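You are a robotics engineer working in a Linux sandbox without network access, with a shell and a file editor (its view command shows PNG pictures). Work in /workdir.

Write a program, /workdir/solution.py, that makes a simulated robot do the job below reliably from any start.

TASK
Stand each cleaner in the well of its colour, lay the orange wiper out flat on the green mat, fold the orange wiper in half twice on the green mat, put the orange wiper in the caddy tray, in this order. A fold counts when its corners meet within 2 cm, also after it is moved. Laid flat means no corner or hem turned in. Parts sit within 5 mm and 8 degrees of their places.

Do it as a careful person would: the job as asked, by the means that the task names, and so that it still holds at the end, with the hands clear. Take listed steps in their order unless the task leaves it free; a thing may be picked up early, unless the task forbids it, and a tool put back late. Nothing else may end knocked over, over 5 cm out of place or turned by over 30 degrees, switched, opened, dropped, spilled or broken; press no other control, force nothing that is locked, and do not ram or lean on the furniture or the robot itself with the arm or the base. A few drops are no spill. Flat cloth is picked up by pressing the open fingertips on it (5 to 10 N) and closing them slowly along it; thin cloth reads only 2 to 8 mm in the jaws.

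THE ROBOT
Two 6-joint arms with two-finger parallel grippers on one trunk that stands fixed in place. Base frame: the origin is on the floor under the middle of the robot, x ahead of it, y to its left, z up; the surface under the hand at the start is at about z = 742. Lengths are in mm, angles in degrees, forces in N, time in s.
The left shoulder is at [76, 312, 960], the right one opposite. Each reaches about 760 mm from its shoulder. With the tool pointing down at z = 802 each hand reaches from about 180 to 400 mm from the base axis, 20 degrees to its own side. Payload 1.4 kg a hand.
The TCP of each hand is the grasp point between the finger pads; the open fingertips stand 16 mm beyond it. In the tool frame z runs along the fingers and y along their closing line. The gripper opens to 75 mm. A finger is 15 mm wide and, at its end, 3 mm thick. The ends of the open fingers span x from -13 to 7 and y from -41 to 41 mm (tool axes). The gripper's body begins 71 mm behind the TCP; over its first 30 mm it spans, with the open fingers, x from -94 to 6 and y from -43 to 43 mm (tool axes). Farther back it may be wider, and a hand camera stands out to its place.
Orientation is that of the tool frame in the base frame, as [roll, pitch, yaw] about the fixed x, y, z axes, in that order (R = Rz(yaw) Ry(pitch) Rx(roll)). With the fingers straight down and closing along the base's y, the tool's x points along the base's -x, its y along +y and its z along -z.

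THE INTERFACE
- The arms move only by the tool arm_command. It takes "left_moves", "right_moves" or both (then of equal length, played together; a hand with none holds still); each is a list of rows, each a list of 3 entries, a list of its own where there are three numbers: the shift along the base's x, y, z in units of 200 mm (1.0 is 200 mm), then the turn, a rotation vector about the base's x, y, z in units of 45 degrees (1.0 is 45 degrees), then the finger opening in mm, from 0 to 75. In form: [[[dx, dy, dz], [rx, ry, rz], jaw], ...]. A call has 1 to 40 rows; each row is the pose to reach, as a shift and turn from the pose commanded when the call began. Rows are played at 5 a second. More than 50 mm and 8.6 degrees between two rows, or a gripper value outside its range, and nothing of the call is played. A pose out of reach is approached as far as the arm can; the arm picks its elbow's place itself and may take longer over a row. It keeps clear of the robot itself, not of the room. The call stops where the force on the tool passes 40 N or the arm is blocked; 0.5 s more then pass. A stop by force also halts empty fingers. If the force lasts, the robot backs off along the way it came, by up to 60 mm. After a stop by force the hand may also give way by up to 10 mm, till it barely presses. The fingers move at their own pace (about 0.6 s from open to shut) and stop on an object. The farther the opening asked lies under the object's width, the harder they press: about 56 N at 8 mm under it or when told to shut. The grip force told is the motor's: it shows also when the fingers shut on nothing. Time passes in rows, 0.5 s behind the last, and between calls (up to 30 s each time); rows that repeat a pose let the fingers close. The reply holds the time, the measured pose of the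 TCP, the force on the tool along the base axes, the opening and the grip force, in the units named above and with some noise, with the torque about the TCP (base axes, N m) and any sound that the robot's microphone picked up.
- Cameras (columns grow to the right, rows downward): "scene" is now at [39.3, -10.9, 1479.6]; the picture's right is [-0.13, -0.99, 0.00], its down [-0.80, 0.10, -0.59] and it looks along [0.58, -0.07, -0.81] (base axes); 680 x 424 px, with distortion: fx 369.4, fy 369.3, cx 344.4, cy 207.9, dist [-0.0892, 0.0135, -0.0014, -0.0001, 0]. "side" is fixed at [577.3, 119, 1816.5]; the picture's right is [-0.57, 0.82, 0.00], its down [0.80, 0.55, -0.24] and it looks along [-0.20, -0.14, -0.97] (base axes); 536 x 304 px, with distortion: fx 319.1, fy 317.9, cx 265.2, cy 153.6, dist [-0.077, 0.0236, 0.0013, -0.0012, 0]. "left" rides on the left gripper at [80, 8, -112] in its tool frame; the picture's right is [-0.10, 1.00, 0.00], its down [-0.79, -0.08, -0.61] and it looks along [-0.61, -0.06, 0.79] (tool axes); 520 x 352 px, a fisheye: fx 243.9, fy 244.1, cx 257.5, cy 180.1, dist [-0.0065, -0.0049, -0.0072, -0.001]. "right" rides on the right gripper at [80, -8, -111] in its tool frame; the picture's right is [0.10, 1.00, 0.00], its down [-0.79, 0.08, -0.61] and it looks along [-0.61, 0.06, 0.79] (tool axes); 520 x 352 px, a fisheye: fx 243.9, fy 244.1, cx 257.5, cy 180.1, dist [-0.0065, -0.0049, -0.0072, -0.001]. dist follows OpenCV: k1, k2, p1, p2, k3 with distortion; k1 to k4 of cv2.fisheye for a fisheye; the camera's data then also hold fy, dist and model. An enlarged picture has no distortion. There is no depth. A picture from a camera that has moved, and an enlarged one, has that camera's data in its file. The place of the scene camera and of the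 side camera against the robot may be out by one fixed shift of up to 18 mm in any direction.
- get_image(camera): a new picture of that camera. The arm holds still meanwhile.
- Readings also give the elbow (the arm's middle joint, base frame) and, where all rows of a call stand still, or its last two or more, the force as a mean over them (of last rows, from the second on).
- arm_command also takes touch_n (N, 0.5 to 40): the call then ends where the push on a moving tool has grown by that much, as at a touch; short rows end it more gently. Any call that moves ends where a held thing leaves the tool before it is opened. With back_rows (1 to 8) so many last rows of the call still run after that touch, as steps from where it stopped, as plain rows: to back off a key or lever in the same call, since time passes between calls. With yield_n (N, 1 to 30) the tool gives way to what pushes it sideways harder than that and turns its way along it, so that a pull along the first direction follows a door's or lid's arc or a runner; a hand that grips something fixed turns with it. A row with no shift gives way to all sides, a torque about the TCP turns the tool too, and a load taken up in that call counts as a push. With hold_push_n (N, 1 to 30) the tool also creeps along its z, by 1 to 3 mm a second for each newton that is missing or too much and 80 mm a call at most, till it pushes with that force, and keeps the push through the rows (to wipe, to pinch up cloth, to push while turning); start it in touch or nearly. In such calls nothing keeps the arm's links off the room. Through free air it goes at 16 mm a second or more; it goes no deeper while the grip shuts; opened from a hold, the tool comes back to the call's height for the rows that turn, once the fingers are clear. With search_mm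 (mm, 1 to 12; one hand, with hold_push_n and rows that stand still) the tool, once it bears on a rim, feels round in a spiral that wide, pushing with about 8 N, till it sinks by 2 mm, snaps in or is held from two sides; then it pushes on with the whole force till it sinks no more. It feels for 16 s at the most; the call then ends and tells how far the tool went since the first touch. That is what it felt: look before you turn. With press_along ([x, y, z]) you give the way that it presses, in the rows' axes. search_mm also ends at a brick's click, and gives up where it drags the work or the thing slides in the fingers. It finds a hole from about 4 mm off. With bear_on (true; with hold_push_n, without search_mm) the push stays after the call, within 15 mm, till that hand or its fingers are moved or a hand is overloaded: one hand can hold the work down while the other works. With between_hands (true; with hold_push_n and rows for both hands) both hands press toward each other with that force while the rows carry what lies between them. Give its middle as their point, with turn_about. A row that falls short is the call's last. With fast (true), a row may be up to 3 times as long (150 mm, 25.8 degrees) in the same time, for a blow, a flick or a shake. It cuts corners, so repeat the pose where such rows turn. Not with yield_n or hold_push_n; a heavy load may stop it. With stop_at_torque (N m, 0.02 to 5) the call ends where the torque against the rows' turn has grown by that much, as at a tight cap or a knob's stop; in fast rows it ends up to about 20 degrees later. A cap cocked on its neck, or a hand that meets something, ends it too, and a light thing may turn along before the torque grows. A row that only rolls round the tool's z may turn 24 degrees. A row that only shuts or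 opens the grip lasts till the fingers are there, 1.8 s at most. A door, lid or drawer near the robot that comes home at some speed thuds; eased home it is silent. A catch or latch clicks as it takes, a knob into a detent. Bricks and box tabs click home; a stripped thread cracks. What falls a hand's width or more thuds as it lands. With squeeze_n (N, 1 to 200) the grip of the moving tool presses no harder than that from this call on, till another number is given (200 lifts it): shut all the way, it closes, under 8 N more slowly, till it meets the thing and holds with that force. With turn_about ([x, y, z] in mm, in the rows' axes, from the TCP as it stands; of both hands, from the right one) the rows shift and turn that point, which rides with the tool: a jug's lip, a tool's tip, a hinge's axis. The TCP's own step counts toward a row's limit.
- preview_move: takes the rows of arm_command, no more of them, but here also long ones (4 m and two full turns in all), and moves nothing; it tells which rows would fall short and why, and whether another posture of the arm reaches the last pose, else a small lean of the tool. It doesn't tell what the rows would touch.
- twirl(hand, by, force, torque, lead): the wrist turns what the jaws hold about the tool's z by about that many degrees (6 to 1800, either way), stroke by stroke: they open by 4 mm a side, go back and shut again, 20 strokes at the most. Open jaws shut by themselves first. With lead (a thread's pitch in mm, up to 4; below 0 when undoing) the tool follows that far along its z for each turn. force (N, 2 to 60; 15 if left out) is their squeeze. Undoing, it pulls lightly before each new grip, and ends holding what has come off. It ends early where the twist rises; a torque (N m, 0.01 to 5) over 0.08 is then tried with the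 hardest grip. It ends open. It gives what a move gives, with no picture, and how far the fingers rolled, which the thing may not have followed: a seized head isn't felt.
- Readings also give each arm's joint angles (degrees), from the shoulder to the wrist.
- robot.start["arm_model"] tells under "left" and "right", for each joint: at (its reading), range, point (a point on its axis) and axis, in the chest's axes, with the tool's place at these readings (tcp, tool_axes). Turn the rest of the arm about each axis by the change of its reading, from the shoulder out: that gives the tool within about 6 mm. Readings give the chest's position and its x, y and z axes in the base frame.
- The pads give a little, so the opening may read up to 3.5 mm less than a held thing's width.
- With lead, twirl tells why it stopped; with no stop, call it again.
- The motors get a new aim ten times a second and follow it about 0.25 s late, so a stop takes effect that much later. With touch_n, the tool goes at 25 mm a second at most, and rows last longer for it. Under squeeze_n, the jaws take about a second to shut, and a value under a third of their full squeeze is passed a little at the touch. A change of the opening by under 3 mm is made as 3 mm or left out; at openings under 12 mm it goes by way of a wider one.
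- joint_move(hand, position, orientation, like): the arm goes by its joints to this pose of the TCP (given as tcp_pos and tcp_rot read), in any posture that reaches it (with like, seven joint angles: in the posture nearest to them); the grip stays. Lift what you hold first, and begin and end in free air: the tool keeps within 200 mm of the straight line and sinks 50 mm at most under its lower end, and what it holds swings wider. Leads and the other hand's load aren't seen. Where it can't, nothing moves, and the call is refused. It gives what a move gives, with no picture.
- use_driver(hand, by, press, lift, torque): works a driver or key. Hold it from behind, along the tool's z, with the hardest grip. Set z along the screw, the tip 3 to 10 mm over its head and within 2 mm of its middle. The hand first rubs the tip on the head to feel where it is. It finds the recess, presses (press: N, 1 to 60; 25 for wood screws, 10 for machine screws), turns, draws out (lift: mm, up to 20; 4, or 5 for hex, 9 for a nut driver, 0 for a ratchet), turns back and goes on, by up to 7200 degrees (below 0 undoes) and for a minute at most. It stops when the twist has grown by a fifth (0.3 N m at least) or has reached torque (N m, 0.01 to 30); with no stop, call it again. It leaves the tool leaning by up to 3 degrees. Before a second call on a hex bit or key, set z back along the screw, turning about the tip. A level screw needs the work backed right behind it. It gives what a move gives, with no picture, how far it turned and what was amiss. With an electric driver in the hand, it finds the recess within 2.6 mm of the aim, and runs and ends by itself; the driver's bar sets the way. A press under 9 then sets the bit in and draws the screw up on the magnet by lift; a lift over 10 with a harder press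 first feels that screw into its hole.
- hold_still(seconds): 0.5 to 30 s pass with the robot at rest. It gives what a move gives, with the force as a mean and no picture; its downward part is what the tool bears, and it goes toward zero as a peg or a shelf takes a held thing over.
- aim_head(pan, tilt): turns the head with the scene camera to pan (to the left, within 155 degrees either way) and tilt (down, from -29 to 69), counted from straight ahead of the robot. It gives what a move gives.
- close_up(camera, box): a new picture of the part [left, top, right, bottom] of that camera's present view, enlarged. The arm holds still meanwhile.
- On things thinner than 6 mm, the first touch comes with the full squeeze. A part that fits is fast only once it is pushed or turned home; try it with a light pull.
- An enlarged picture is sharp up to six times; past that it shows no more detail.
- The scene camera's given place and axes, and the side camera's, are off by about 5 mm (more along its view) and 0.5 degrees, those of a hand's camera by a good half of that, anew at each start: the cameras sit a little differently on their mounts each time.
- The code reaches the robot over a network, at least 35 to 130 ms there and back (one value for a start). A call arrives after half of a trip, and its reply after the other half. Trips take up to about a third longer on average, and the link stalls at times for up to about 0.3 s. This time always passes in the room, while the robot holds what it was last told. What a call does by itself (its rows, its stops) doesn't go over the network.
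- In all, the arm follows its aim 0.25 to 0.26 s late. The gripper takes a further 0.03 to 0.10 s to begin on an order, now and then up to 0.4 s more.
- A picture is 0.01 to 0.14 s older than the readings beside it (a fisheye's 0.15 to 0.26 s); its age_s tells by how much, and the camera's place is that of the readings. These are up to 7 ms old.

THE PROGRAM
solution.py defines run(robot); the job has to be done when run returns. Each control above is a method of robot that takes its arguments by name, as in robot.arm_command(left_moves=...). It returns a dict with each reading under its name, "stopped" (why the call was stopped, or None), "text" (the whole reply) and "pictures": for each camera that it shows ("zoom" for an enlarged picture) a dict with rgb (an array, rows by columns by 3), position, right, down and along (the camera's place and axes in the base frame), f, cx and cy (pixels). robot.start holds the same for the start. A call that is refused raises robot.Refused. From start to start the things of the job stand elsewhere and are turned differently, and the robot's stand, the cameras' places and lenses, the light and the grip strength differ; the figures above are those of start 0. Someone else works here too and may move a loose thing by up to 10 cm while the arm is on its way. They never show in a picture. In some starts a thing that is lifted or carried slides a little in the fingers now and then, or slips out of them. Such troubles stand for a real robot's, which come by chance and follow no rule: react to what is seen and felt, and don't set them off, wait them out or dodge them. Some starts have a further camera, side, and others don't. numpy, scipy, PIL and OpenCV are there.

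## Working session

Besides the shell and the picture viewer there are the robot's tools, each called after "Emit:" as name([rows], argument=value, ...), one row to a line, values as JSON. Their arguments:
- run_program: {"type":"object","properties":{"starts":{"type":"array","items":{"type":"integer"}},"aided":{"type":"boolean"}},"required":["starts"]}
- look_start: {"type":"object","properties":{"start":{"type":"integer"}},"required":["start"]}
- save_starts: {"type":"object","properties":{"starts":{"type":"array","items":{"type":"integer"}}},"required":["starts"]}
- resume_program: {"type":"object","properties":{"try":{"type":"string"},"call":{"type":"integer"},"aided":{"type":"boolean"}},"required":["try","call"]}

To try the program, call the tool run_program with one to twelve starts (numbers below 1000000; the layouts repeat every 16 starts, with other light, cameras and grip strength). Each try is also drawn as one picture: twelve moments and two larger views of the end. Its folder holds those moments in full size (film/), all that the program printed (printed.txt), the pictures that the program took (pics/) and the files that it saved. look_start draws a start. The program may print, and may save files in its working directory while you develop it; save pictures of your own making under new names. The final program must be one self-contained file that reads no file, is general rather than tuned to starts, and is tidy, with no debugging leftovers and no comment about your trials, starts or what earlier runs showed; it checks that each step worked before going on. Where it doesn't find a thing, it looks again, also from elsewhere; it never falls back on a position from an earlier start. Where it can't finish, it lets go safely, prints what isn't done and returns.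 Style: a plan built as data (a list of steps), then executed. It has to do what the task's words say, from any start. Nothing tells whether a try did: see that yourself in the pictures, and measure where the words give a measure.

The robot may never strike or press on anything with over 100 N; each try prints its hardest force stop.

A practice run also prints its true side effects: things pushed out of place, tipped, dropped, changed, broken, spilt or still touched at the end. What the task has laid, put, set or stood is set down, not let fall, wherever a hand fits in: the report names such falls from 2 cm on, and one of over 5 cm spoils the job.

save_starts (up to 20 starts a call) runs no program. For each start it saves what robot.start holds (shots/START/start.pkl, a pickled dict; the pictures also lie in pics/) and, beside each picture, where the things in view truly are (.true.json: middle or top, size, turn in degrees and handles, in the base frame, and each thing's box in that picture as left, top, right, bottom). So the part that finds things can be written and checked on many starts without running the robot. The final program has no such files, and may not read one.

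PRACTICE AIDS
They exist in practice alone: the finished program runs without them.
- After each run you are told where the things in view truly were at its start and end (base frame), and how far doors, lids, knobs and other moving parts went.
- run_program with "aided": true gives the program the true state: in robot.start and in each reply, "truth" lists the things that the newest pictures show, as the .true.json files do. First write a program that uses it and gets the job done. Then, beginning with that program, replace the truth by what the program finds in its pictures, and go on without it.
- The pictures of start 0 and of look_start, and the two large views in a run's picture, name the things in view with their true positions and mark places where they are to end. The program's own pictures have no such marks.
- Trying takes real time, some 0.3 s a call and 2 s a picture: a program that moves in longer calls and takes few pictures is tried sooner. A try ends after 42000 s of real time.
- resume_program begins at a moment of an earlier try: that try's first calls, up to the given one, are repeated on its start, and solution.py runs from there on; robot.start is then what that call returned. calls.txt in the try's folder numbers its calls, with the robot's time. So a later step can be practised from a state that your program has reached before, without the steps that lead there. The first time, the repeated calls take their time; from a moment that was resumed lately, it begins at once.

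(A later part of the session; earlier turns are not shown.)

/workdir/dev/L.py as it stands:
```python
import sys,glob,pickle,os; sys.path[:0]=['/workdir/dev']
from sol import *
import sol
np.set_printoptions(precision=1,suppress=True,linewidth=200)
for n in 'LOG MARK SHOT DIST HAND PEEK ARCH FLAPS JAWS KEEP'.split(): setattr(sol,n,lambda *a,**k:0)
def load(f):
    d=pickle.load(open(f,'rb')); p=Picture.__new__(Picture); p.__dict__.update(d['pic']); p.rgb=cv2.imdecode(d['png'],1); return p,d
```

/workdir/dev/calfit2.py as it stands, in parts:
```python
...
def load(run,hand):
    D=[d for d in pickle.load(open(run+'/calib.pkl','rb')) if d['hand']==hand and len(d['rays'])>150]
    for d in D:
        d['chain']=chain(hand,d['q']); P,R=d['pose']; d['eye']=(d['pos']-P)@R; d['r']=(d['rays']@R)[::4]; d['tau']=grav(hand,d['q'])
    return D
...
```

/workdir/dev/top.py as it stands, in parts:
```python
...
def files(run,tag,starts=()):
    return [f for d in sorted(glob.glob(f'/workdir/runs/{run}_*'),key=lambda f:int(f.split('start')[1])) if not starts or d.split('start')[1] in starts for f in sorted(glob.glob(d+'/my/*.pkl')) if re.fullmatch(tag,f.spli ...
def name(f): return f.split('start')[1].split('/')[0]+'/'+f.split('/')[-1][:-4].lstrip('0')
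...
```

```bash
cd /workdir; cat src/50_cleaners.py; cat dev/devtools.py dev/setup.py build.sh
```

```text
# ------------------------------------------------------------- the cleaners

# hole is the radius of the cleaner's well, and seat its place along the row of wells.
Cleaner = namedtuple("Cleaner", "name colour radius height cap_radius cap_height hole seat")
CLEANERS = (Cleaner("contact cleaner can", "red", 22.0, 125.0, 20.9, 30.0, 23.0, 66.5),
            Cleaner("alcohol bottle", "blue", 18.2, 100.0, 11.4, 21.0, 20.0, 12.5),
            Cleaner("swab tube", "green", 15.0, 90.0, 13.5, 21.5, 16.0, -34.5),
            Cleaner("grease pen", "yellow", 10.0, 110.0, 9.0, 21.0, 11.0, -74.5))
RIM_Z, FLOOR_Z = 778.0, 744.0
RING = 3.5  # the width of the coloured ring round each well

# How to move a cleaner: the poses that grip it where it is and in its well, each with the way that leads out.
Transfer = namedtuple("Transfer", "cleaner hand pick pick_exit place place_exit")
Ways = namedtuple("Ways", "poses exits cost gaps")


class Rod(namedtuple("Rod", "top axis")):
    """A cleaner's pose: the middle of its top, and the way from there to its foot."""

    def at(self, depth):
        return self.top + np.multiply.outer(depth, self.axis)

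    def placed(self, pose):
        return Rod(pose.pos + pose.rot @ self.top, pose.rot @ self.axis)


def barrel(rod, radius, depths, count=48):
    """Circles round a rod at these depths below its top."""
    first, second = np.linalg.svd(rod.axis[None])[2][1:]
    circle = radius * toward(np.arange(count) * 360 / count) @ [first, second]
    return (rod.at(depths)[:, None] + circle).reshape(-1, 3)


def hull(pixels):
    return pixels[cv2.convexHull(np.float32(pixels), returnPoints=False)[:, 0]]


def beyond(polygon, pixels):
    """How far each pixel lies outside a convex polygon."""
    normals = -leftward(unit(np.roll(polygon, -1, axis=0) - polygon))
    return (pixels @ normals.T - (polygon * normals).sum(axis=1)).max(axis=1)


def sight_caps(picture, cleaner, guess, spread, hinges=()):
    """The poses that explain a patch of a cleaner's colour as its cap, each after how well it does, best first.

    The top may lie off the guess by spread along the three axes, and the rod may have turned about the hinges."""
    def moved(x):
        return Rod(guess.top + x[:3] * spread, turn(x[3:] @ np.reshape(hinges, (-1, 3))) @ guess.axis)

    def shape(x):
        return hull(picture.pixels(barrel(moved(x), cleaner.cap_radius, (0, cleaner.cap_height))))

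    brush = cv2.getStructuringElement(cv2.MORPH_ELLIPSE, (1 + 2 * int(np.ptp(shape(np.zeros(3 + len(hinges))), axis=0).min() / 9),) * 2)
    labels, _ = ndimage.label(cv2.morphologyEx(np.uint8(mask_of(picture, cleaner.colour)), cv2.MORPH_OPEN, brush))
    found = [(0.0, guess)]
    for label in 1 + np.flatnonzero(np.bincount(labels.ravel())[1:] > 20):
        patch = np.argwhere(labels == label)[:, ::-1]
        across = np.linalg.svd(picture.rays(patch.mean(axis=0))[None])[2][1:]
        middle = guess.at(cleaner.cap_height / 2)
        x = vec(np.linalg.pinv(across * spread) @ across @ (picture.pos - middle), np.zeros(len(hinges)))
        if length(x) > 3 or not 0.35 < len(patch) / max(cv2.contourArea(np.float32(shape(x))), 1) < 2.2:
            continue
        border = outline(labels == label)
        x = robust_fit(lambda x: beyond(shape(x), border) + 0.9, x, (6, 1), lambda x: x, 5 / len(border) ** 0.5)
        shared = np.sum(beyond(shape(x), patch) < 0)
        found.append((shared / (cv2.contourArea(np.float32(shape(x))) + len(patch) - shared), moved(x)))
    return sorted(found, key=lambda item: -item[0])


class Row(namedtuple("Row", "middle yaw")):
    """The caddy's row of wells; yaw is the heading from the tray to the wells."""

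    def at(self, ahead, left):
        axis = toward(self.yaw)
        return self.middle + at_height(np.multiply.outer(ahead, axis) + np.multiply.outer(left, leftward(axis)), 0)

    def well(self, cleaner):
        return self.at(0, cleaner.seat)


def sight_wells(picture, guess, reach, cleaners, hidden):
    """The row of wells within reach of the guess, by the rings for these cleaners, or None.

    hidden are cleaners with their poses, in front of the rings."""
    masks = {cleaner: np.uint8(mask_of(picture, cleaner.colour)) for cleaner in cleaners}
    for cleaner, rod in hidden:
        cover = hull(picture.pixels(barrel(rod, cleaner.radius + 1, (0, cleaner.height))))
        cv2.fillConvexPoly(masks[cleaner], np.int32(cover), 0)
    steps = np.arange(-reach - 100, reach + 100.1, 1.5)
    ground = guess.middle + at_height(np.stack(np.meshgrid(steps, steps), axis=-1), 0)
    pixels = picture.pixels(ground)
    around = np.hypot(*np.meshgrid(*[np.arange(-33, 33.1, 1.5)] * 2))
    scores = {}
    for cleaner, mask in masks.items():
        ring, beside = (abs(around - cleaner.hole - RING / 2 - off) < 1.6 for off in (0, 5))
        scores[cleaner] = cv2.filter2D(sample(mask, pixels) * picture.inside(pixels), -1,
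                                       ring / ring.sum() - beside / beside.sum())
    yaws = guess.yaw + (np.arange(-30, 30.1, 1.5) if len(cleaners) > 1 else vec(0))
    votes = np.array([sum(np.roll(score, -np.int32(np.round(cleaner.seat * leftward(toward(yaw)) / 1.5))[::-1], (0, 1))
                          for cleaner, score in scores.items()) for yaw in yaws])
    k, *cell = np.unravel_index(np.argmax(votes), votes.shape)
    if votes.max() < 0.15 + 0.1 * len(cleaners):
        return None
    row = Row(ground[tuple(cell)], yaws[k])
    rays = {cleaner: picture.rays(np.argwhere(mask)[:, ::-1]) for cleaner, mask in masks.items() if mask.any()}

    def misses(x):
        moved = Row(row.middle + x[:3], row.yaw + x[3])
        return [length(strike(picture.pos, part, moved.middle[2]) - moved.well(cleaner)[:2]) - cleaner.hole - RING / 2
                for cleaner, part in rays.items()]

    x, whole = np.zeros(4), rays
    for band in (4.5, 3.2):
        rays = whole
        rays = {cleaner: part[abs(miss) < band] for (cleaner, part), miss in zip(whole.items(), misses(x))}
        x = robust_fit(lambda x: vec(*misses(x)), x, (6,), lambda x: x / 8, 8 / sum(map(len, rays.values())) ** 0.5)
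    return Row(row.middle + x[:3], row.yaw + x[3])


def sight_foot(picture, cleaner, well, rod, spread, resting):
    """The middle of a well and the shift of a held cleaner, from how its foot covers the dark hole; or None.

    The cleaner may lie off its guess by the rows of spread; a resting one stands on the rim."""
    def cover(shift, growth):
        sole = barrel(rod, cleaner.radius + growth - 1, (cleaner.height,))
        side = barrel(rod, cleaner.radius + growth, cleaner.height - vec(2, 45))
        return hull(picture.pixels(np.vstack([sole, side]) + shift))

    def border(mask):
        pixels = np.argwhere(mask & ~ndimage.binary_erosion(mask, border_value=1))[::2, ::-1]
        return pixels[length(strike(picture.pos, picture.rays(pixels), well[2]) - well[:2]) < cleaner.hole + 7]

    dark = cv2.GaussianBlur(np.float32(picture.rgb), (0, 0), 0.8).max(axis=-1) < 18
    inner = border(ndimage.binary_opening(dark, iterations=2))
    outer = border(ndimage.binary_closing(dark | mask_of(picture, cleaner.colour), iterations=2))
    outer = outer[beyond(cover(3 * rod.axis, 2), outer) > 0]
    if min(len(inner), len(outer)) < 50:
        return None
    rays, grain = (picture.rays(inner), picture.rays(outer)), length(well - picture.pos) / picture.lens[0, 0]

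    def misses(x):
        hole, ring = (length(strike(picture.pos, part, well[2] + x[2]) - well[:2] - x[:2]) - cleaner.hole for part in rays)
        return vec(np.maximum(hole, -grain * beyond(cover(x[3:6] @ spread, x[6]), inner)), ring - RING) + grain / 2

    def prior(x):
        height = (rod.at(cleaner.height) + x[3:6] @ spread - well - x[:3])[2]
        return vec(x[:3] / 3, x[3:6], x[6] / 0.35, resting * height / 0.2)

    fits = [robust_fit(misses, vec(np.zeros(5), slide, 0), (1.2, 0.4, 0.15), prior, 40 / len(inner) ** 0.5)
            for slide in (0, -1.2, 1.2)]
    x = min(fits, key=lambda x: np.minimum(abs(misses(x)), 0.5).sum())
    LOG('     fit', x[:3], x[3:6] * length(spread), x[6], 100 * np.mean(abs(misses(x)) < 0.35))
    SHOT(picture, 'foot', lines=[barrel(Rod(well + x[:3], UP), cleaner.hole, (0,)), barrel(rod, cleaner.radius + x[6], (cleaner.height - 2,)) + x[3:6] @ spread], extra=dict(colour=cleaner.colour, well=well, rod=rod, spread=spread, resting=resting))
    return (well + x[:3], x[3:6] @ spread) if np.mean(abs(misses(x)) < 0.35) > 0.45 else None


class Caddy:
    """Finding the cleaners and standing them in their wells."""

    LEANS = np.arange(-20, 70, 6.0)
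    DEPTHS = vec(12, 5)  # of the grip, below the cap
    AZIMUTHS = np.arange(-130, 131, 10.0)
    SLANTS = vec(0.8, 0.2)  # of the way in and out: 1 is along the fingers, 0 straight up

    # From the middle of the row of wells: how far ahead and to the left, half the size, and the top.
    PARTS = {"wells": (0, -2, (32, 100), RIM_Z), "front rim": (-229, -2, (3, 100), 768),
             "left rim": (-131, 96, (100, 3), 768), "right rim": (-131, -100, (100, 3), 768)}

    def __init__(self, bench):
        self.bench, self.rig = bench, bench.rig
        self.row, self.rods, self.seated = None, {}, set()

    def seat(self, cleaner):
        return Rod(at_height(self.row.well(cleaner), FLOOR_Z + cleaner.height), -UP)

    @staticmethod
    def post(cleaner, rod):
        return Post(rod.top[:2], cleaner.radius, rod.top[2])

    def locate(self, cleaner, picture):
        """Where a cleaner stands by a picture of the scene, with a closer look if that is news; or None."""
        def lies_at(rod, other):
            return length(strike(picture.pos, rod.top - picture.pos, other.top[2]) - other.top[:2]) < 5

        anywhere = Rod(vec(self.bench.on_mat(200, 250), TABLE_Z + cleaner.height), -UP)
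        rods = [rod for match, rod in sight_caps(picture, cleaner, anywhere, vec(130, 170, 0.2)) if match > 0.5]
        if cleaner in self.rods and any(lies_at(rod, self.rods[cleaner]) for rod in rods):
            return self.rods[cleaner]
        for rod in rods[:4]:
            closer = self.rig.look_at("scene", barrel(rod, 45, (-70, 40)))
            match, rod = sight_caps(closer, cleaner, rod, vec(35, 35, 0.2))[0]
            LOG('  closer', cleaner.colour, 100 * match)
            if match > 0.79:
                return self.seat(cleaner) if lies_at(rod, self.seat(cleaner)) else rod
        return None

    def survey(self):
        """Look for the caddy and the cleaners with the scene camera."""
        bench = self.bench
        area = at_height(bench.on_mat(vec(-60, -60, 450, 450), vec(-120, 560, -120, 560)), 800.0)
        picture = self.rig.look_at("scene", area)
        row = sight_wells(picture, self.row or Row(vec(bench.on_mat(60, 320), RIM_Z), bench.mat_yaw), 120,
                          CLEANERS, [(cleaner, self.seat(cleaner)) for cleaner in self.seated])
        if row is None and len(self.seated) < 2:
            raise Trouble("the caddy is not to be seen")
        row = row or self.row
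        self.row = Row(vec(strike(picture.pos, row.middle - picture.pos, RIM_Z), RIM_Z), row.yaw)
        bench.tray = self.row.at(-131, -2)[:2], row.yaw
        for name, (ahead, left, half, top) in self.PARTS.items():
            bench.things[name] = Block(self.row.at(ahead, left)[:2], row.yaw, half, TABLE_Z, top)
        for cleaner in CLEANERS:
            rod = self.locate(cleaner, picture)
            LOG('survey', cleaner.colour, rod and rod.top, ERR(bench, cleaner, rod))
            if rod is None:
                self.rods.pop(cleaner, None)
                self.seated.discard(cleaner)
                continue
            (self.seated.add if rod.top[2] > TABLE_Z + cleaner.height + 2 else self.seated.discard)(cleaner)
            self.rods[cleaner] = rod
            bench.things[cleaner.name] = self.post(cleaner, rod)
        SHOT(picture, 'survey', marks=[self.row.well(c) for c in CLEANERS] + [r.top for r in self.rods.values()])

    def ways_in(self, hand, cleaner, rod, opening, rise, others):
        """All ways to grip an upright cleaner: poses, exits, a cost, and the gaps to the fixed and the other things."""
        lean, depth, azimuth, slant = np.meshgrid(self.LEANS, self.DEPTHS + cleaner.cap_height, self.AZIMUTHS,
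                                                  self.SLANTS, indexing="ij")
        poses = Pose(rod.top - depth[..., None] * UP, tool(azimuth.ravel(), lean.ravel()).reshape(*lean.shape, 3, 3))
        back = slant * np.tan(np.radians(np.clip(lean, 0, 48)))
        exits = (depth + 40)[..., None] * at_height(-back[..., None] * toward(azimuth), 1.0)
        arm = self.rig.arms[hand]
        room = np.min([arm.room(shifted(poses, shift)) for shift in (0, exits, rise * UP)], axis=0)
        reached = room > 3
        cost = np.where(reached, 2 * np.maximum(12 - room, 0) + 0.2 * abs(lean) + 2 * np.maximum(-lean, 0)
                        + 3 * (depth.max() > depth) + 0.04 * abs(wrap(azimuth - arm.bearing(rod.top))) + 1 - slant, np.inf)
        ways = Pose(poses.pos[reached] + np.multiply.outer((0, 0.45, 1), exits[reached]), poses.rot[reached])
        groups = {"fixed": [TABLE, *self.bench.obstacles([other.name for other in CLEANERS])], **others}
        gaps = {name: np.full(cost.shape, np.inf) for name in groups}
        for name, group in groups.items():
            if reached.any():
                gaps[name][reached] = clearance(ways, gripper_points(opening), group).min(axis=0)
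        return Ways(poses, exits, cost, gaps)

    def blindness(self, hand, cleaner, poses, post):
        """A cost for how far a post hides a cleaner's well from the camera of the hand that brings the cleaner."""
        well = self.row.well(cleaner)
        eyes = placed(poses, self.rig.mounts[hand].pos[None]) + (RIM_Z - FLOOR_Z) * UP
        gap = post.distance(well + (eyes - well) * np.linspace(0.05, 0.8, 16)[:, None]).min(axis=-1)
        return 300 * np.clip(0.9 - gap / cleaner.radius, 0, 1) ** 2

    def choose(self):
        """The transfer with which the safest order of all that are still to be made begins."""
        waiting = [cleaner for cleaner in self.rods if cleaner not in self.seated]
        options, blind = {}, {}
        for cleaner, hand in itertools.product(waiting, HANDS):
            others = {(other, seated): [self.post(other, self.seat(other) if seated else self.rods[other])]
                      for other in self.rods for seated in (False, True) if other != cleaner}
            options[cleaner, hand] = (
                self.ways_in(hand, cleaner, self.rods[cleaner], 2 * cleaner.radius + 18, 20, others),
                self.ways_in(hand, cleaner, self.seat(cleaner), 2 * cleaner.radius + 8, 50, others))
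            blind[cleaner, hand] = {key: self.blindness(hand, cleaner, options[cleaner, hand][1].poses, post)
                                    for key, (post,) in others.items()}

        @functools.cache
        def best(cleaner, seated):
< truncated lines 268-305 >
...+ 15, (-12, cleaner.cap_height + 12)))
        match, rod = sight_caps(picture, cleaner, known, vec(5, 5, 4))[0]
        shift = rod.top - known.top
        LOG('  before', shift, 100 * match)
        if match < 0.6:
            raise Trouble(f"the {cleaner.name} is not where it was")
        grip = shifted(transfer.pick, shift)
        rig.move({hand: shifted(grip, 0.5 * transfer.pick_exit)}, step=20)
        rig.move({hand: grip}, step=14)
        rig.settle({hand: grip})
        HAND(hand, f'  at grip {tip_of(grip)}')
        rig.stand({hand: np.linspace(rig.width(hand), 2 * cleaner.radius - 10, 6).tolist() + [0, 0]})
        HAND(hand, '  gripped')
        if abs(rig.width(hand) - 2 * cleaner.radius + 1.2) > 3:
            raise Trouble(f"the fingers did not shut on the {cleaner.name}")
        pose = rig.pose(hand)
        return Rod((rod.top - pose.pos) @ pose.rot * [1, 0, 1], unit(rod.axis @ pose.rot * [1, 0, 1]))

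    def carry(self, transfer, held, goal):
        cleaner, hand = transfer.cleaner, transfer.hand
        load = barrel(held, cleaner.radius, np.linspace(0, cleaner.height, 8), 8)
        self.rig.move({hand: shifted(self.rig.pose(hand), 12 * UP)}, step=10)
        self.rig.move({hand: self.bench.route(hand, goal, [load], [cleaner.name])}, step=30)

    def lower(self, hand, forces):
        """Let the hand sink, with these forces in turn, till it bears on something."""
        for force in forces:
            height = self.rig.tip(hand)[2]
            self.rig.stand({hand: [0] * (3 + force)}, hold_push_n=force, press_along=[0, 0, -1])
            LOG('   lower', height - self.rig.tip(hand)[2], self.rig.state[hand + '_ft_force'])
            if height - self.rig.tip(hand)[2] < 0.8 * force + 1:
                return

    def release(self, transfer, way_out):
        self.rig.stand({transfer.hand: [2 * transfer.cleaner.radius + 8] * 2})
        self.rig.move({transfer.hand: shifted(self.rig.pose(transfer.hand), way_out)}, step=20)

    def insert(self, transfer, held):
        """Bring a held cleaner's foot over its well, watching it, and lower it to the bottom."""
        rig, cleaner, hand = self.rig, transfer.cleaner, transfer.hand
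        self.carry(transfer, held, shifted(transfer.place, (RIM_Z - FLOOR_Z + 18) * UP))
        rig.wait(0.5)
        picture = rig.look_at(hand, barrel(Rod(self.row.well(cleaner), UP), cleaner.hole + 22, (0,)))
        row = sight_wells(picture, self.row, 18, [cleaner], [(cleaner, held.placed(rig.pose(hand)))])
        SHOT(picture, 'rings', lines=[barrel(Rod(row.well(cleaner), UP), cleaner.hole, (0,))] if row else [])
        if row is None:
            raise Trouble(f"the well of the {cleaner.name} is not where it was")
        LOG('  rings', row.middle - self.row.middle, ERR(self.bench, cleaner, held.placed(rig.pose(hand))))
        rot = turn(np.degrees(np.cross(transfer.place.rot @ held.axis, -UP))) @ transfer.place.rot
        spread = np.array([2 * np.cross([0, 1, 0], held.axis), [0, 1, 0], 4 * held.axis])
        well, foot = row.well(cleaner), held.at(cleaner.height)

        def watch(resting):
            pose = rig.pose(hand)
            picture = rig.look_at(hand, barrel(Rod(well, UP), cleaner.hole + 8, (0, 10)))
            seen = sight_foot(picture, cleaner, well, held.placed(pose), spread @ pose.rot.T, resting)
            if seen: LOG('   foot', placed(pose, (held.at(cleaner.height) + seen[1] @ pose.rot)[None])[0] - seen[0], 'resting' if resting else '')
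            else: LOG('   foot unseen')
            return (seen[0], held.at(cleaner.height) + seen[1] @ pose.rot) if seen else (well, foot)

        def depth():
            return well[2] - placed(rig.pose(hand), foot[None])[0, 2]

        for attempt in range(6):
            for height in (11, 7.5, 4.5, 2.5):
                rig.nudge(hand, Pose(well + height * UP - rot @ foot, rot))
                if height > 3:
                    well, foot = watch(resting=False)
            LOG('   FOOT', placed(rig.pose(hand), foot[None])[0] - well)
            self.lower(hand, (3, 4, 5, 5))
            if depth() > 7:
                break
            well, foot = watch(resting=True)
            held, spread = Rod(foot - cleaner.height * held.axis, held.axis), 0.8 * unit(spread)
            if abs(rig.width(hand) - 2 * cleaner.radius) > 5:
                raise Trouble(f"the {cleaner.name} has slipped in the fingers")
        else:
            raise Trouble(f"the {cleaner.name} does not go into its well")
        if depth() < RIM_Z - FLOOR_Z - 6:
            self.lower(hand, (8, 8))
        LOG('   END', placed(rig.pose(hand), foot[None])[0] - well, 'attempts', attempt + 1)
        self.release(transfer, transfer.place_exit)
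        self.bench.things[cleaner.name] = self.post(cleaner, self.seat(cleaner))
        self.seated.add(cleaner)

    def put_back(self, transfer, held):
        self.carry(transfer, held, shifted(transfer.pick, 12 * UP))
        self.lower(transfer.hand, (3, 3, 3, 3))
        self.release(transfer, transfer.pick_exit)

    def move(self, transfer):
        """Make one transfer; a cleaner that cannot be brought into its well is stood where it was."""
        held = self.pick(transfer)
        try:
            self.insert(transfer, held)
        except Trouble:
            if self.rig.jaw[transfer.hand] == 0 and self.rig.width(transfer.hand) > 10:
                self.put_back(transfer, held)
            raise

    def fill(self):
        """Stand in its well each cleaner that stands elsewhere."""
        for _ in CLEANERS:
            self.survey()
            if self.seated == set(self.rods):
                return
            transfer = self.choose()
            self.move(transfer)
            self.bench.park(transfer.hand)

    def is_full(self):
        self.survey()
        return len(self.seated) == len(CLEANERS)


# ================================================================ DEV ONLY
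import pickle as _pickle, time as _time, os as _os
from PIL import Image as _Image
np.set_printoptions(precision=1, suppress=True, linewidth=200)
_DEV = dict(n=0, rig=None, t0=_time.time(), pics=0)
def LOG(*a):
    rig = _DEV['rig']
    with open('dev.log', 'a') as f:
        print(f"[{_DEV['n']} t{rig.state['t']:.0f}]" if rig else '', *[round(float(x), 1) if isinstance(x, (float, np.floating)) else x for x in a], file=f)
def TRUTH(name):
    return _DEV.setdefault('truth', {}).get(name)
def CLOTH(tag=''):
    t = TRUTH('orange wiper')
    if t: LOG(tag, 'CLOTH', np.array(t['own_corners']).astype(int).tolist(), 'top', t['top_z'], 'open', str(t['lies_open']))
    return t
def HAND(h, tag=''):
    rig = _DEV['rig']; s = rig.state
    LOG(tag, h, 'tip', rig.tip(h), 'az', heading(-leftward(rig.pose(h).rot[:2, 1])), 'lean', np.degrees(np.arcsin(-rig.pose(h).rot[2, 0])), 'F', s[h + '_ft_force'], 'w', s[h + '_width'], s[h + '_gripper_force'])
def SHOT(pic, tag, marks=(), lines=(), extra=None):
    _os.makedirs('my', exist_ok=True); _DEV['pics'] += 1
    name = f"my/{_DEV['pics']:03d}_{tag}"
    im = np.ascontiguousarray(pic.rgb.copy())
    for l in lines:
        cv2.polylines(im, [np.int32(pic.pixels(l).round())], False, (0, 255, 255), 1)
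    for m in marks:
        cv2.drawMarker(im, tuple(int(v) for v in pic.pixels(np.asarray(m, float)).round()), (0, 0, 255), cv2.MARKER_CROSS, 9, 1)
    _Image.fromarray(im).save(name + '.jpg', quality=88)
    rig = _DEV['rig']
    _pickle.dump(dict(pic={k: v for k, v in pic.__dict__.items() if k != 'rgb'}, png=cv2.imencode('.png', pic.rgb)[1], truth=dict(_DEV.get('truth', {})), n=_DEV['n'],
                      poses={h: tuple(rig.pose(h)) for h in HANDS}, widths={h: rig.width(h) for h in HANDS}, extra=_plain(extra)), open(name + '.pkl', 'wb'))
def TAG(t): _DEV['tag'] = t
def TC(bench): return np.array(TRUTH('orange wiper')['own_corners']) + vec(bench.mat - TRUTH('green mat')['top'][:2], 0)
def DIST(tag, bench):
    t = TRUTH('orange wiper')
    if not t: return
    c = TC(bench); LOG(tag, 'C', c.round().astype(int).tolist(), 'd', [int(length(c[i] - c[j])) for i, j in ((0, 1), (1, 2), (2, 3), (3, 0), (0, 2), (1, 3))], 'top', t['top_z'], 'open', str(t['lies_open']))
def SEEN(w, picture, shape):
    tag = _DEV.pop('tag', 'look')
    SHOT(picture, tag, marks=TC(w.bench) if TRUTH('orange wiper') else [], extra=dict(border=shape.points, mat=w.bench.mat, yaw=w.bench.mat_yaw))
    DIST(f'== {tag} {shape.share:.3f}', w.bench)
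def PEEK(w, tag, hand): SHOT(w.rig.look(hand), tag); DIST(tag, w.bench); HAND(hand)
def ARCH(w, tag, a, u):
    SHOT(w.rig.look('right'), tag, extra=dict(a=a, u=u)); HAND('right', tag)
    if TRUTH('orange wiper'): LOG('   rel', ((TC(w.bench) - w.rig.tip('right')) @ np.array([vec(u, 0), vec(leftward(u), 0), UP]).T).round().astype(int).tolist(), 'top', _DEV['top'])
def FLAPS(w, a, u):
    if TRUTH('orange wiper'): _DEV['top'] = (TC(w.bench)[:, :2] - a) @ leftward(u) > 0; LOG('flaps', (TC(w.bench)[:, :2] - a) @ leftward(u))
def EDGE(): return 3 + 3 * (START % 2)
def LIMIT(w):
    if w.rig.state['t'] > _DEV.get('limit', 1e9): raise RuntimeError('time limit')
def _plain(x):
    if isinstance(x, dict): return {k: _plain(v) for k, v in x.items()}
    if isinstance(x, (list, tuple)): return [_plain(v) for v in x]
    if isinstance(x, Picture): return _plain(x.__dict__)
    return x
def KEEP(name, data): _pickle.dump(_plain(data), open(name + '.pkl', 'wb'))
START = int(_os.getcwd().split('start')[-1].split('_')[0]) if 'start' in _os.getcwd() else 0
_call = Rig.call
def _devcall(self, control, **k):
    _DEV['rig'] = self
    for t in self.state.get('truth', []): _DEV.setdefault('truth', {})[t['name']] = t
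    r = _call(self, control, **k); _DEV['n'] += 1
    for t in r.get('truth', []): _DEV.setdefault('truth', {})[t['name']] = t
    if r.get('stopped'): LOG('  stop:', r['stopped'][:150])
    known = ('t:', 'left_', 'right_', 'left joints allow', 'right joints allow', 'chest', 'head pan', 'taken', 'stopped', 'stops so far')
    odd = [l for l in r['text'].split('\n') if l and not l.startswith(known) and 'it has an f' not in l]
    if odd: LOG('  text:', ' | '.join(odd)[:300])
    return r
Rig.call = _devcall
def MARK(spots):
    import glob
    f = sorted(glob.glob('my/*.pkl'))[-1]; d = _pickle.load(open(f, 'rb')); d['extra']['spots'] = [np.array(s) for s in spots]; _pickle.dump(d, open(f, 'wb'))
def ERR(bench, cleaner, rod):
    t = TRUTH(cleaner.name); m = TRUTH('green mat')
    if not (t and m and rod): return ''
    return f"err {rod.top + rod.axis * cleaner.height / 2 - t['centre'] - vec(bench.mat - m['top'][:2], 0)} tilt {t['tilt']}"
def DEPTH(): return 44
def JAWS(w, tag):
    DIST(tag, w.bench); LOG('   tips', [w.rig.tip(h) for h in HANDS], [w.rig.width(h) for h in HANDS])
    if _DEV.get('jaws'): SHOT(w.rig.look_at('right', w.rig.tip('right') + 80 * np.vstack([np.eye(3), -np.eye(3)])), 'j' + tag)
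def ALONG(shape=None):
    if shape: _DEV['along'] = 48 if START % 2 and shape.share > .8 else 32
    return _DEV['along']
_play = Rig.play
def _devplay(self, tracks, jaws=None, **options):
    bench = _DEV.get('bench')
    if bench:
        for h, track in tracks.items():
            c = min((self.arms[h].clearance(q, gripper_points(self.jaw[h]), [t]), k, tip_of(q).round().tolist()) for q in map(self.arms[h].true, track[::-2]) for k, t in bench.things.items() if 'shoulder' not in k)
            if c[0] < 14: LOG('  near', h, *c)
    return _play(self, tracks, jaws, **options)
Rig.play = _devplay
def CORNERS(w, place, u):
    if TRUTH('orange wiper'): return ((TC(w.bench) - at_height(place, MAT_Z)) @ np.array([vec(u, 0), vec(leftward(u), 0), UP]).T).round().astype(int).tolist()
def JAWS(w, tag):
    if _DEV.get('jaws'): SHOT(w.rig.look('right'), 'j' + tag); DIST(tag, w.bench); LOG('   tips', [w.rig.tip(h) for h in HANDS], [w.rig.width(h) for h in HANDS])
def SPLAY(): return 8 * (START % 2)
def CURTAIN(w, tag):
    if w.shares[-1] < .5: return
    t = np.array([w.rig.tip(h) for h in HANDS]); m = t.mean(0)
    SHOT(w.rig.look_at('scene', [m + [dx, dy, 0] for dx in (-60, 60) for dy in (-170, 170)] + [at_height(m + [-90 if tag == 'near' else -300, 0, 0], 742)]), 'c' + tag); DIST(tag, w.bench)
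    LOG('   dirs', [np.degrees(np.arcsin(w.rig.pose(h).rot[:2, 2])).round() for h in HANDS], [round(azimuth_of(w.rig.pose(h))) for h in HANDS], t.round().tolist())

def furnish(bench):
    for name, (ahead, left, half, top) in bench.NEIGHBOURS.items(): bench.things[name] = Block(bench.on_mat(ahead, left), 0, half, TABLE_Z, top)
    for c in CLEANERS: bench.things['seat ' + c.name] = Post(bench.on_mat(64, 327 + c.seat), c.radius, 744 + c.height)
    bench.things.pop('caddy', None); bench.tray = bench.on_mat(-66, 325), 0
    for name, (ahead, left, half, top) in Caddy.PARTS.items(): bench.things[name] = Block(bench.on_mat(64 + ahead, 327 + left), 0, half, TABLE_Z, top)

def setup(robot):
    rig = Rig(robot); bench = Bench(rig); w = Wiper(bench)
    if 'green mat' not in _DEV.get('truth', {}):
        for t in robot.start.get('truth', []): _DEV.setdefault('truth', {})[t['name']] = t
    bench.park(*HANDS); bench.find_mat(); LOG('mat', bench.mat, bench.mat_yaw, rig.scene_error.pos, TRUTH('green mat')['top'])
    d = bench.mat - TRUTH('green mat')['top'][:2]
    furnish(bench)
    for n in ('contact cleaner can', 'alcohol bottle', 'swab tube', 'grease pen'):
        t = TRUTH(n)
        if t: bench.things[n] = Post(vec(t['centre'][:2]) + d, t['size'][0] / 2, t['foot_top_z'][1])
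    for h in HANDS: bench.true_arm(h)
    save(rig, bench)
    return rig, bench, w

def save(rig, bench):
    _pickle.dump(dict(errors={h: rig.arms[h].errors for h in HANDS}, scene=tuple(rig.scene_error), mat=bench.mat, yaw=bench.mat_yaw, things={k: (type(v).__name__, tuple(v)) for k, v in bench.things.items()}, truth=_DEV['truth']), open('state.pkl', 'wb'))

def restore(robot, folder):
    for cam in ('scene', 'left', 'right'):
        r = robot.get_image(camera=cam); robot.start.setdefault('pictures', {})[cam] = r['pictures'][cam]
        robot.start.update({k: v for k, v in r.items() if k != 'pictures'})
    rig = Rig(robot); bench = Bench(rig); w = Wiper(bench); s = _pickle.load(open(folder + '/state.pkl', 'rb'))
    for h in HANDS: rig.arms[h].errors = s['errors'][h]
    rig.scene_error = Pose(*s['scene']); bench.mat, bench.mat_yaw = s['mat'], s['yaw']; _DEV['truth'] = s['truth']; _DEV['rig'] = rig
    bench.things = {k: globals()[n](*v) for k, (n, v) in s['things'].items()}; furnish(bench)
    return rig, bench, w

def run(robot):
    try: run2(robot)
    except Trouble as e:
        LOG('TROUBLE', e)
        for h in HANDS: HAND(h, 'end')
    except Exception:
        import traceback; LOG('CRASH', traceback.format_exc()); print('CRASH')
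#!/bin/bash
# ./build.sh [extra files appended]  -> solution.py ; also dev/sol.py (sources only, importable)
cd /workdir; cat src/*.py > dev/sol.py; cat src/*.py "$@" > solution.py; python3 -c "import ast;ast.parse(open('solution.py').read())"
```

```bash
cd /workdir; sed -n 264,308p src/50_cleaners.py; cd dev; cat fc.py top.py; python fc.py 058 0.88 | head -60
```

```text
                                    for key, (post,) in others.items()}

        @functools.cache
        def best(cleaner, seated):
            found = []
            for hand in HANDS:
                costs, around = [], [(other, other in seated) for other in self.rods if other != cleaner]
                for _, _, cost, gaps in options[cleaner, hand]:
                    gap = np.min([gaps[key] for key in ["fixed", *around]], axis=0)
                    costs.append(cost + 0.25 * np.maximum(18 - gap, 0) ** 2 + 1000 * (gap < 2))
                costs[1] += sum(blind[cleaner, hand][key] for key in around)
                total = sum(cost.min(axis=(2, 3)) for cost in costs)
                grip = np.unravel_index(np.argmin(total), total.shape)
                ends = []
                for (poses, exits, _, gaps), cost in zip(options[cleaner, hand], costs):
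                    k = grip + np.unravel_index(np.argmin(cost[grip]), cost.shape[2:])
                    ends += [Pose(poses.pos[k], poses.rot[k]), exits[k]]
                found.append((total[grip], Transfer(cleaner, hand, *ends)))
            return min(found, key=lambda item: item[0])

        orders = [[best(cleaner, frozenset(self.seated.union(order[:k]))) for k, cleaner in enumerate(order)]
                  for order in itertools.permutations(waiting)]
        order = min(orders, key=lambda order: sum(min(cost, 3000 - 100 * k) for k, (cost, _) in enumerate(order)))
        LOG('order', *[f"{t.cleaner.colour} {t.hand[0]} c{c:.0f} lean{np.degrees(np.arcsin(-t.pick.rot[2, 0])):.0f} az{heading(-leftward(t.pick.rot[:2, 1])):.0f}/{heading(-leftward(t.place.rot[:2, 1])):.0f} |" for c, t in order])
        if order[0][0] >= 1000:
            raise Trouble(f"no hand has room to move the {order[0][1].cleaner.name}")
        return order[0][1]

    def pick(self, transfer):
        """Take a cleaner off the table; tell its pose in the tool frame."""
        rig, cleaner, hand = self.rig, transfer.cleaner, transfer.hand
        self.bench.travel({hand: shifted(transfer.pick, transfer.pick_exit)}, {hand: 2 * cleaner.radius + 18})
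        rig.wait(0.5)
        picture = rig.look(hand)
        SHOT(picture, 'before', marks=[r.top for r in self.rods.values()])
        for other, known in self.rods.items():
            sightings = [(match, length(unit(rod.top - picture.pos) - unit(known.top - picture.pos)) > 0.07)
                         for match, rod in sight_caps(picture, other, known, vec(40, 40, 3)) if match]
            if sightings and sightings[0][0] > 0.87 and all(elsewhere for _, elsewhere in sightings):
                raise Trouble(f"the {other.name} has been moved")
        known = self.rods[cleaner]
        picture = rig.look_at(hand, barrel(known, cleaner.cap_radius + 15, (-12, cleaner.cap_height + 12)))
        match, rod = sight_caps(picture, cleaner, known, vec(5, 5, 4))[0]
        shift = rod.top - known.top
        LOG('  before', shift, 100 * match)
from top import *
rows=[]
for f in files(sys.argv[1],'look'):
    p,d=load(f); t=d['truth']['orange wiper']
    if t['lies_open']<float(sys.argv[2]): continue
    s=Outline(d['extra']['border']); q=s.quad(0); c=np.array(t['own_corners'])
    rows.append((t['lies_open'],f"{name(f):12s} open {t['lies_open']:.2f} share {s.share:.3f} sides {length(np.roll(q,-1,0)-q).round().astype(int)} cuts {length(s.nearest(q)-q).round().astype(int)} true {np.sort(length((c-np.roll(c,1,0))[:,:2])).round().astype(int)} {length((c-np.roll(c,2,0))[:2,:2]).round().astype(int)} z {(c[:,2]-743).round().astype(int)} mid {(s.middle-d['extra']['mat']).round().astype(int)}"))
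for _,r in sorted(rows): print(r)
"""top.py RUN tagregex minopen maxopen cols px [starts] : rectified top views"""
import re
from L import *
from PIL import Image
def grid(T,cols,out='/workdir/v/m.png'):
    h=max(t.shape[0] for t in T); w=max(t.shape[1] for t in T); T=[np.pad(t,((0,h-t.shape[0]),(0,w-t.shape[1]),(0,0))) for t in T]; T+=[T[0]*0]*(-len(T)%cols)
    Image.fromarray(np.vstack([np.hstack(T[i:i+cols]) for i in range(0,len(T),cols)])).save(out)
def files(run,tag,starts=()):
    return [f for d in sorted(glob.glob(f'/workdir/runs/{run}_*'),key=lambda f:int(f.split('start')[1])) if not starts or d.split('start')[1] in starts for f in sorted(glob.glob(d+'/my/*.pkl')) if re.fullmatch(tag,f.split('/')[-1][4:-4])]
def name(f): return f.split('start')[1].split('/')[0]+'/'+f.split('/')[-1][:-4].lstrip('0')
def topview(f,px,half=185):
    p,d=load(f); e=d['extra']; t=d['truth']['orange wiper']; c=np.array(t['own_corners'])+vec(e['mat']-d['truth']['green mat']['top'][:2],0); mid=(e['border'].max(0)+e['border'].min(0))/2
    s=np.linspace(half,-half,px); G=mid+np.stack(np.meshgrid(s,s,indexing='ij'),-1); im=sample(p.rgb,p.pixels(at_height(G,745.))); im=np.ascontiguousarray(np.uint8(np.clip(im*235/np.percentile(im[px//3:2*px//3,px//3:2*px//3,0],95),0,255)))
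    P=lambda xy:tuple(np.int32((half-(xy-mid))[::-1]/2/half*px))
    for k,q in enumerate(c):
        a=P(p.places(p.pixels(q),745.)); cv2.circle(im,a,2,(0,0,255),-1); cv2.putText(im,f'{k}:{q[2]-743:.0f}',(int(np.clip(a[0]-10+(18 if a[0]<px/2 else -22),0,px-30)),a[1]+(26 if a[1]<px/2 else -18)),0,.36,(0,0,160))
    for q in e.get('spots',[]): cv2.drawMarker(im,P(q),(255,255,255),0,7)
    cv2.putText(im,f"{name(f)} {100*t['lies_open']:.0f}",(2,10),0,.38,(255,255,0)); return im
if __name__=='__main__':
    a=sys.argv; F=[f for f in files(a[1],a[2],a[7:]) if float(a[3])<=load(f)[1]['truth']['orange wiper']['lies_open']<=float(a[4])]
    grid([topview(f,int(a[6])) for f in F],int(a[5])); print(len(F))
64/25_look   open 0.88 share 0.876 sides [297 278 278 264] cuts [39  6  4  4] true [253 260 267 268] [396 343] z [0 8 6 6] mid [-1 37]
71/17_look   open 0.90 share 0.891 sides [248 284 293 295] cuts [5 1 1 6] true [250 274 291 293] [413 369] z [ 0  0 11 18] mid [-45  31]
64/13_look   open 0.91 share 0.907 sides [275 281 303 286] cuts [13 38  2 16] true [233 239 266 283] [392 322] z [8 2 0 2] mid [-28  18]
66/20_look   open 0.92 share 0.914 sides [293 292 270 290] cuts [16 16  4 14] true [258 263 266 274] [403 345] z [ 4  9 13 24] mid [-7 34]
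67/21_look   open 0.92 share 0.927 sides [278 278 296 299] cuts [24  4  7  5] true [266 269 283 292] [391 394] z [12 13  2  4] mid [24 48]
66/17_look   open 0.93 share 0.932 sides [291 291 280 292] cuts [14 16  4 16] true [260 263 266 281] [404 351] z [ 4 11 14 24] mid [-9 35]
67/25_look   open 0.94 share 0.938 sides [286 284 293 285] cuts [10  6  7  9] true [274 274 281 283] [400 386] z [ 4  0 15  0] mid [14 16]
70/11_look   open 0.94 share 0.943 sides [297 288 293 277] cuts [13  4  5 18] true [247 262 278 280] [378 375] z [ 0 17  6  0] mid [23 35]
74/15_look   open 0.94 share 0.947 sides [296 279 286 294] cuts [7 8 8 8] true [257 281 292 293] [395 398] z [ 0 16 -2  0] mid [25 53]
75/33_look   open 0.94 share 0.888 sides [287 275 281 274] cuts [16  0  1  4] true [276 280 282 292] [405 393] z [ 1  0  0 11] mid [26 -9]
64/29_look   open 0.95 share 0.947 sides [277 295 299 290] cuts [10 23  6 10] true [245 252 273 288] [398 346] z [11  5  0 10] mid [-21  13]
64/33_look   open 0.95 share 0.945 sides [290 289 291 298] cuts [35  5 15  6] true [257 258 268 282] [410 340] z [ 0 11  3  0] mid [-11  43]
64/37_look   open 0.95 share 0.961 sides [295 294 293 289] cuts [ 8 22  6 12] true [258 271 275 283] [406 361] z [13  1  0 24] mid [-38  18]
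66/14_look   open 0.95 share 0.954 sides [290 290 290 293] cuts [14 14  3 14] true [261 265 267 290] [407 357] z [ 5 16 15 24] mid [-10  36]
70/15_look   open 0.95 share 0.961 sides [296 292 285 295] cuts [ 9  5  7 14] true [255 270 273 281] [402 359] z [16  0  1 13] mid [17 32]
71/13_look   open 0.96 share 0.951 sides [285 284 296 294] cuts [12  2  7  5] true [277 285 289 289] [417 390] z [ 0 13  0 10] mid [-22  42]
72/25_look   open 0.96 share 0.980 sides [298 286 291 295] cuts [5 1 1 3] true [285 290 291 296] [417 405] z [ 0  0  9 12] mid [ 10 -19]
65/13_look   open 0.97 share 0.963 sides [290 288 296 294] cuts [ 7  7 11  5] true [269 287 291 291] [406 399] z [ 9 13  0  0] mid [22 35]
70/19_look   open 0.97 share 0.973 sides [294 288 297 295] cuts [12  3 14  7] true [265 269 275 281] [411 357] z [-2 29  6  0] mid [19 44]
73/15_look   open 0.97 share 0.957 sides [288 292 290 292] cuts [ 6  5  1 20] true [263 273 279 283] [416 359] z [ 5  0  4 17] mid [-35  20]
73/27_look   open 0.97 share 0.967 sides [289 286 298 296] cuts [14  2 11  3] true [269 272 284 294] [408 383] z [ 4 24 12  0] mid [-36  45]
74/19_look   open 0.97 share 0.977 sides [290 292 297 295] cuts [7 3 3 8] true [282 286 286 293] [414 397] z [ 1  3  9 13] mid [14 26]
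69/7_look    open 0.98 share 0.982 sides [292 292 295 296] cuts [6 1 3 5] true [287 289 289 292] [411 408] z [10  0  0  7] mid [-21  16]
73/11_look   open 0.98 share 0.969 sides [290 288 295 296] cuts [12  6  8  7] true [271 282 285 285] [404 390] z [ 1 20  0  0] mid [-39  37]
72/10_look   open 0.99 share 0.995 sides [298 298 299 286] cuts [2 3 3 2] true [289 290 295 295] [413 414] z [ 0  2  7 13] mid [  9 -23]
```

```bash
cd /workdir/dev; python -c "
from top import *
for f in files('058','(tray|quarter|half)',['69'])+files('058','look',['64'])[-2:]:
    p,d=load(f); print(name(f), d['truth']['orange wiper'])
"; python top.py 058 look 0.935 1 6 250; cat ../runs/058_start69/printed.txt | tail -5; ls ../runs/058_start69
```

```text
69/10_half {'name': 'orange wiper', 'centre': [391.0, -141.0, 745.0], 'corners': [[240.0, -73.0, 743.0], [250.0, -220.0, 743.0], [545.0, -190.0, 743.0], [529.0, -53.0, 755.0]], 'top_z': 755.0, 'own_corners': [[250.0, -220.0, 743.0], [251.0, -217.0, 745.0], [542.0, -192.0, 744.0], [545.0, -190.0, 743.0]], 'lies_open': 0.49}
69/20_quarter {'name': 'orange wiper', 'centre': [378.0, -130.0, 746.0], 'corners': [[280.0, -90.0, 745.0], [342.0, -223.0, 747.0], [471.0, -167.0, 755.0], [415.0, -31.0, 754.0]], 'top_z': 760.0, 'own_corners': [[342.0, -223.0, 747.0], [344.0, -220.0, 749.0], [351.0, -218.0, 743.0], [345.0, -222.0, 745.0]], 'lies_open': 0.26}
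69/32_tray {'name': 'orange wiper', 'centre': [346.0, 169.0, 748.0], 'corners': [[269.0, 245.0, 753.0], [269.0, 96.0, 747.0], [415.0, 98.0, 749.0], [415.0, 242.0, 755.0]], 'top_z': 760.0, 'own_corners': [[415.0, 98.0, 749.0], [414.0, 102.0, 751.0], [416.0, 106.0, 745.0], [416.0, 100.0, 747.0]], 'lies_open': 0.26}
64/33_look {'name': 'orange wiper', 'centre': [397.0, -104.0, 744.0], 'corners': [[254.0, 45.0, 743.0], [259.0, -214.0, 744.0], [544.0, -245.0, 746.0], [535.0, 23.0, 754.0]], 'top_z': 758.0, 'own_corners': [[254.0, 45.0, 743.0], [535.0, 23.0, 754.0], [544.0, -245.0, 746.0], [288.0, -210.0, 743.0]], 'lies_open': 0.95}
64/37_look {'name': 'orange wiper', 'centre': [370.0, -127.0, 745.0], 'corners': [[229.0, 7.0, 744.0], [225.0, -268.0, 743.0], [481.0, -272.0, 748.0], [512.0, 19.0, 756.0]], 'top_z': 767.0, 'own_corners': [[512.0, 19.0, 756.0], [229.0, 7.0, 744.0], [225.0, -268.0, 743.0], [482.0, -250.0, 767.0]], 'lies_open': 0.95}
19
calib_left.pkl
calib_right.pkl
calls.txt
dev.log
film.png
my
printed.txt
solution.py
state.pkl
```

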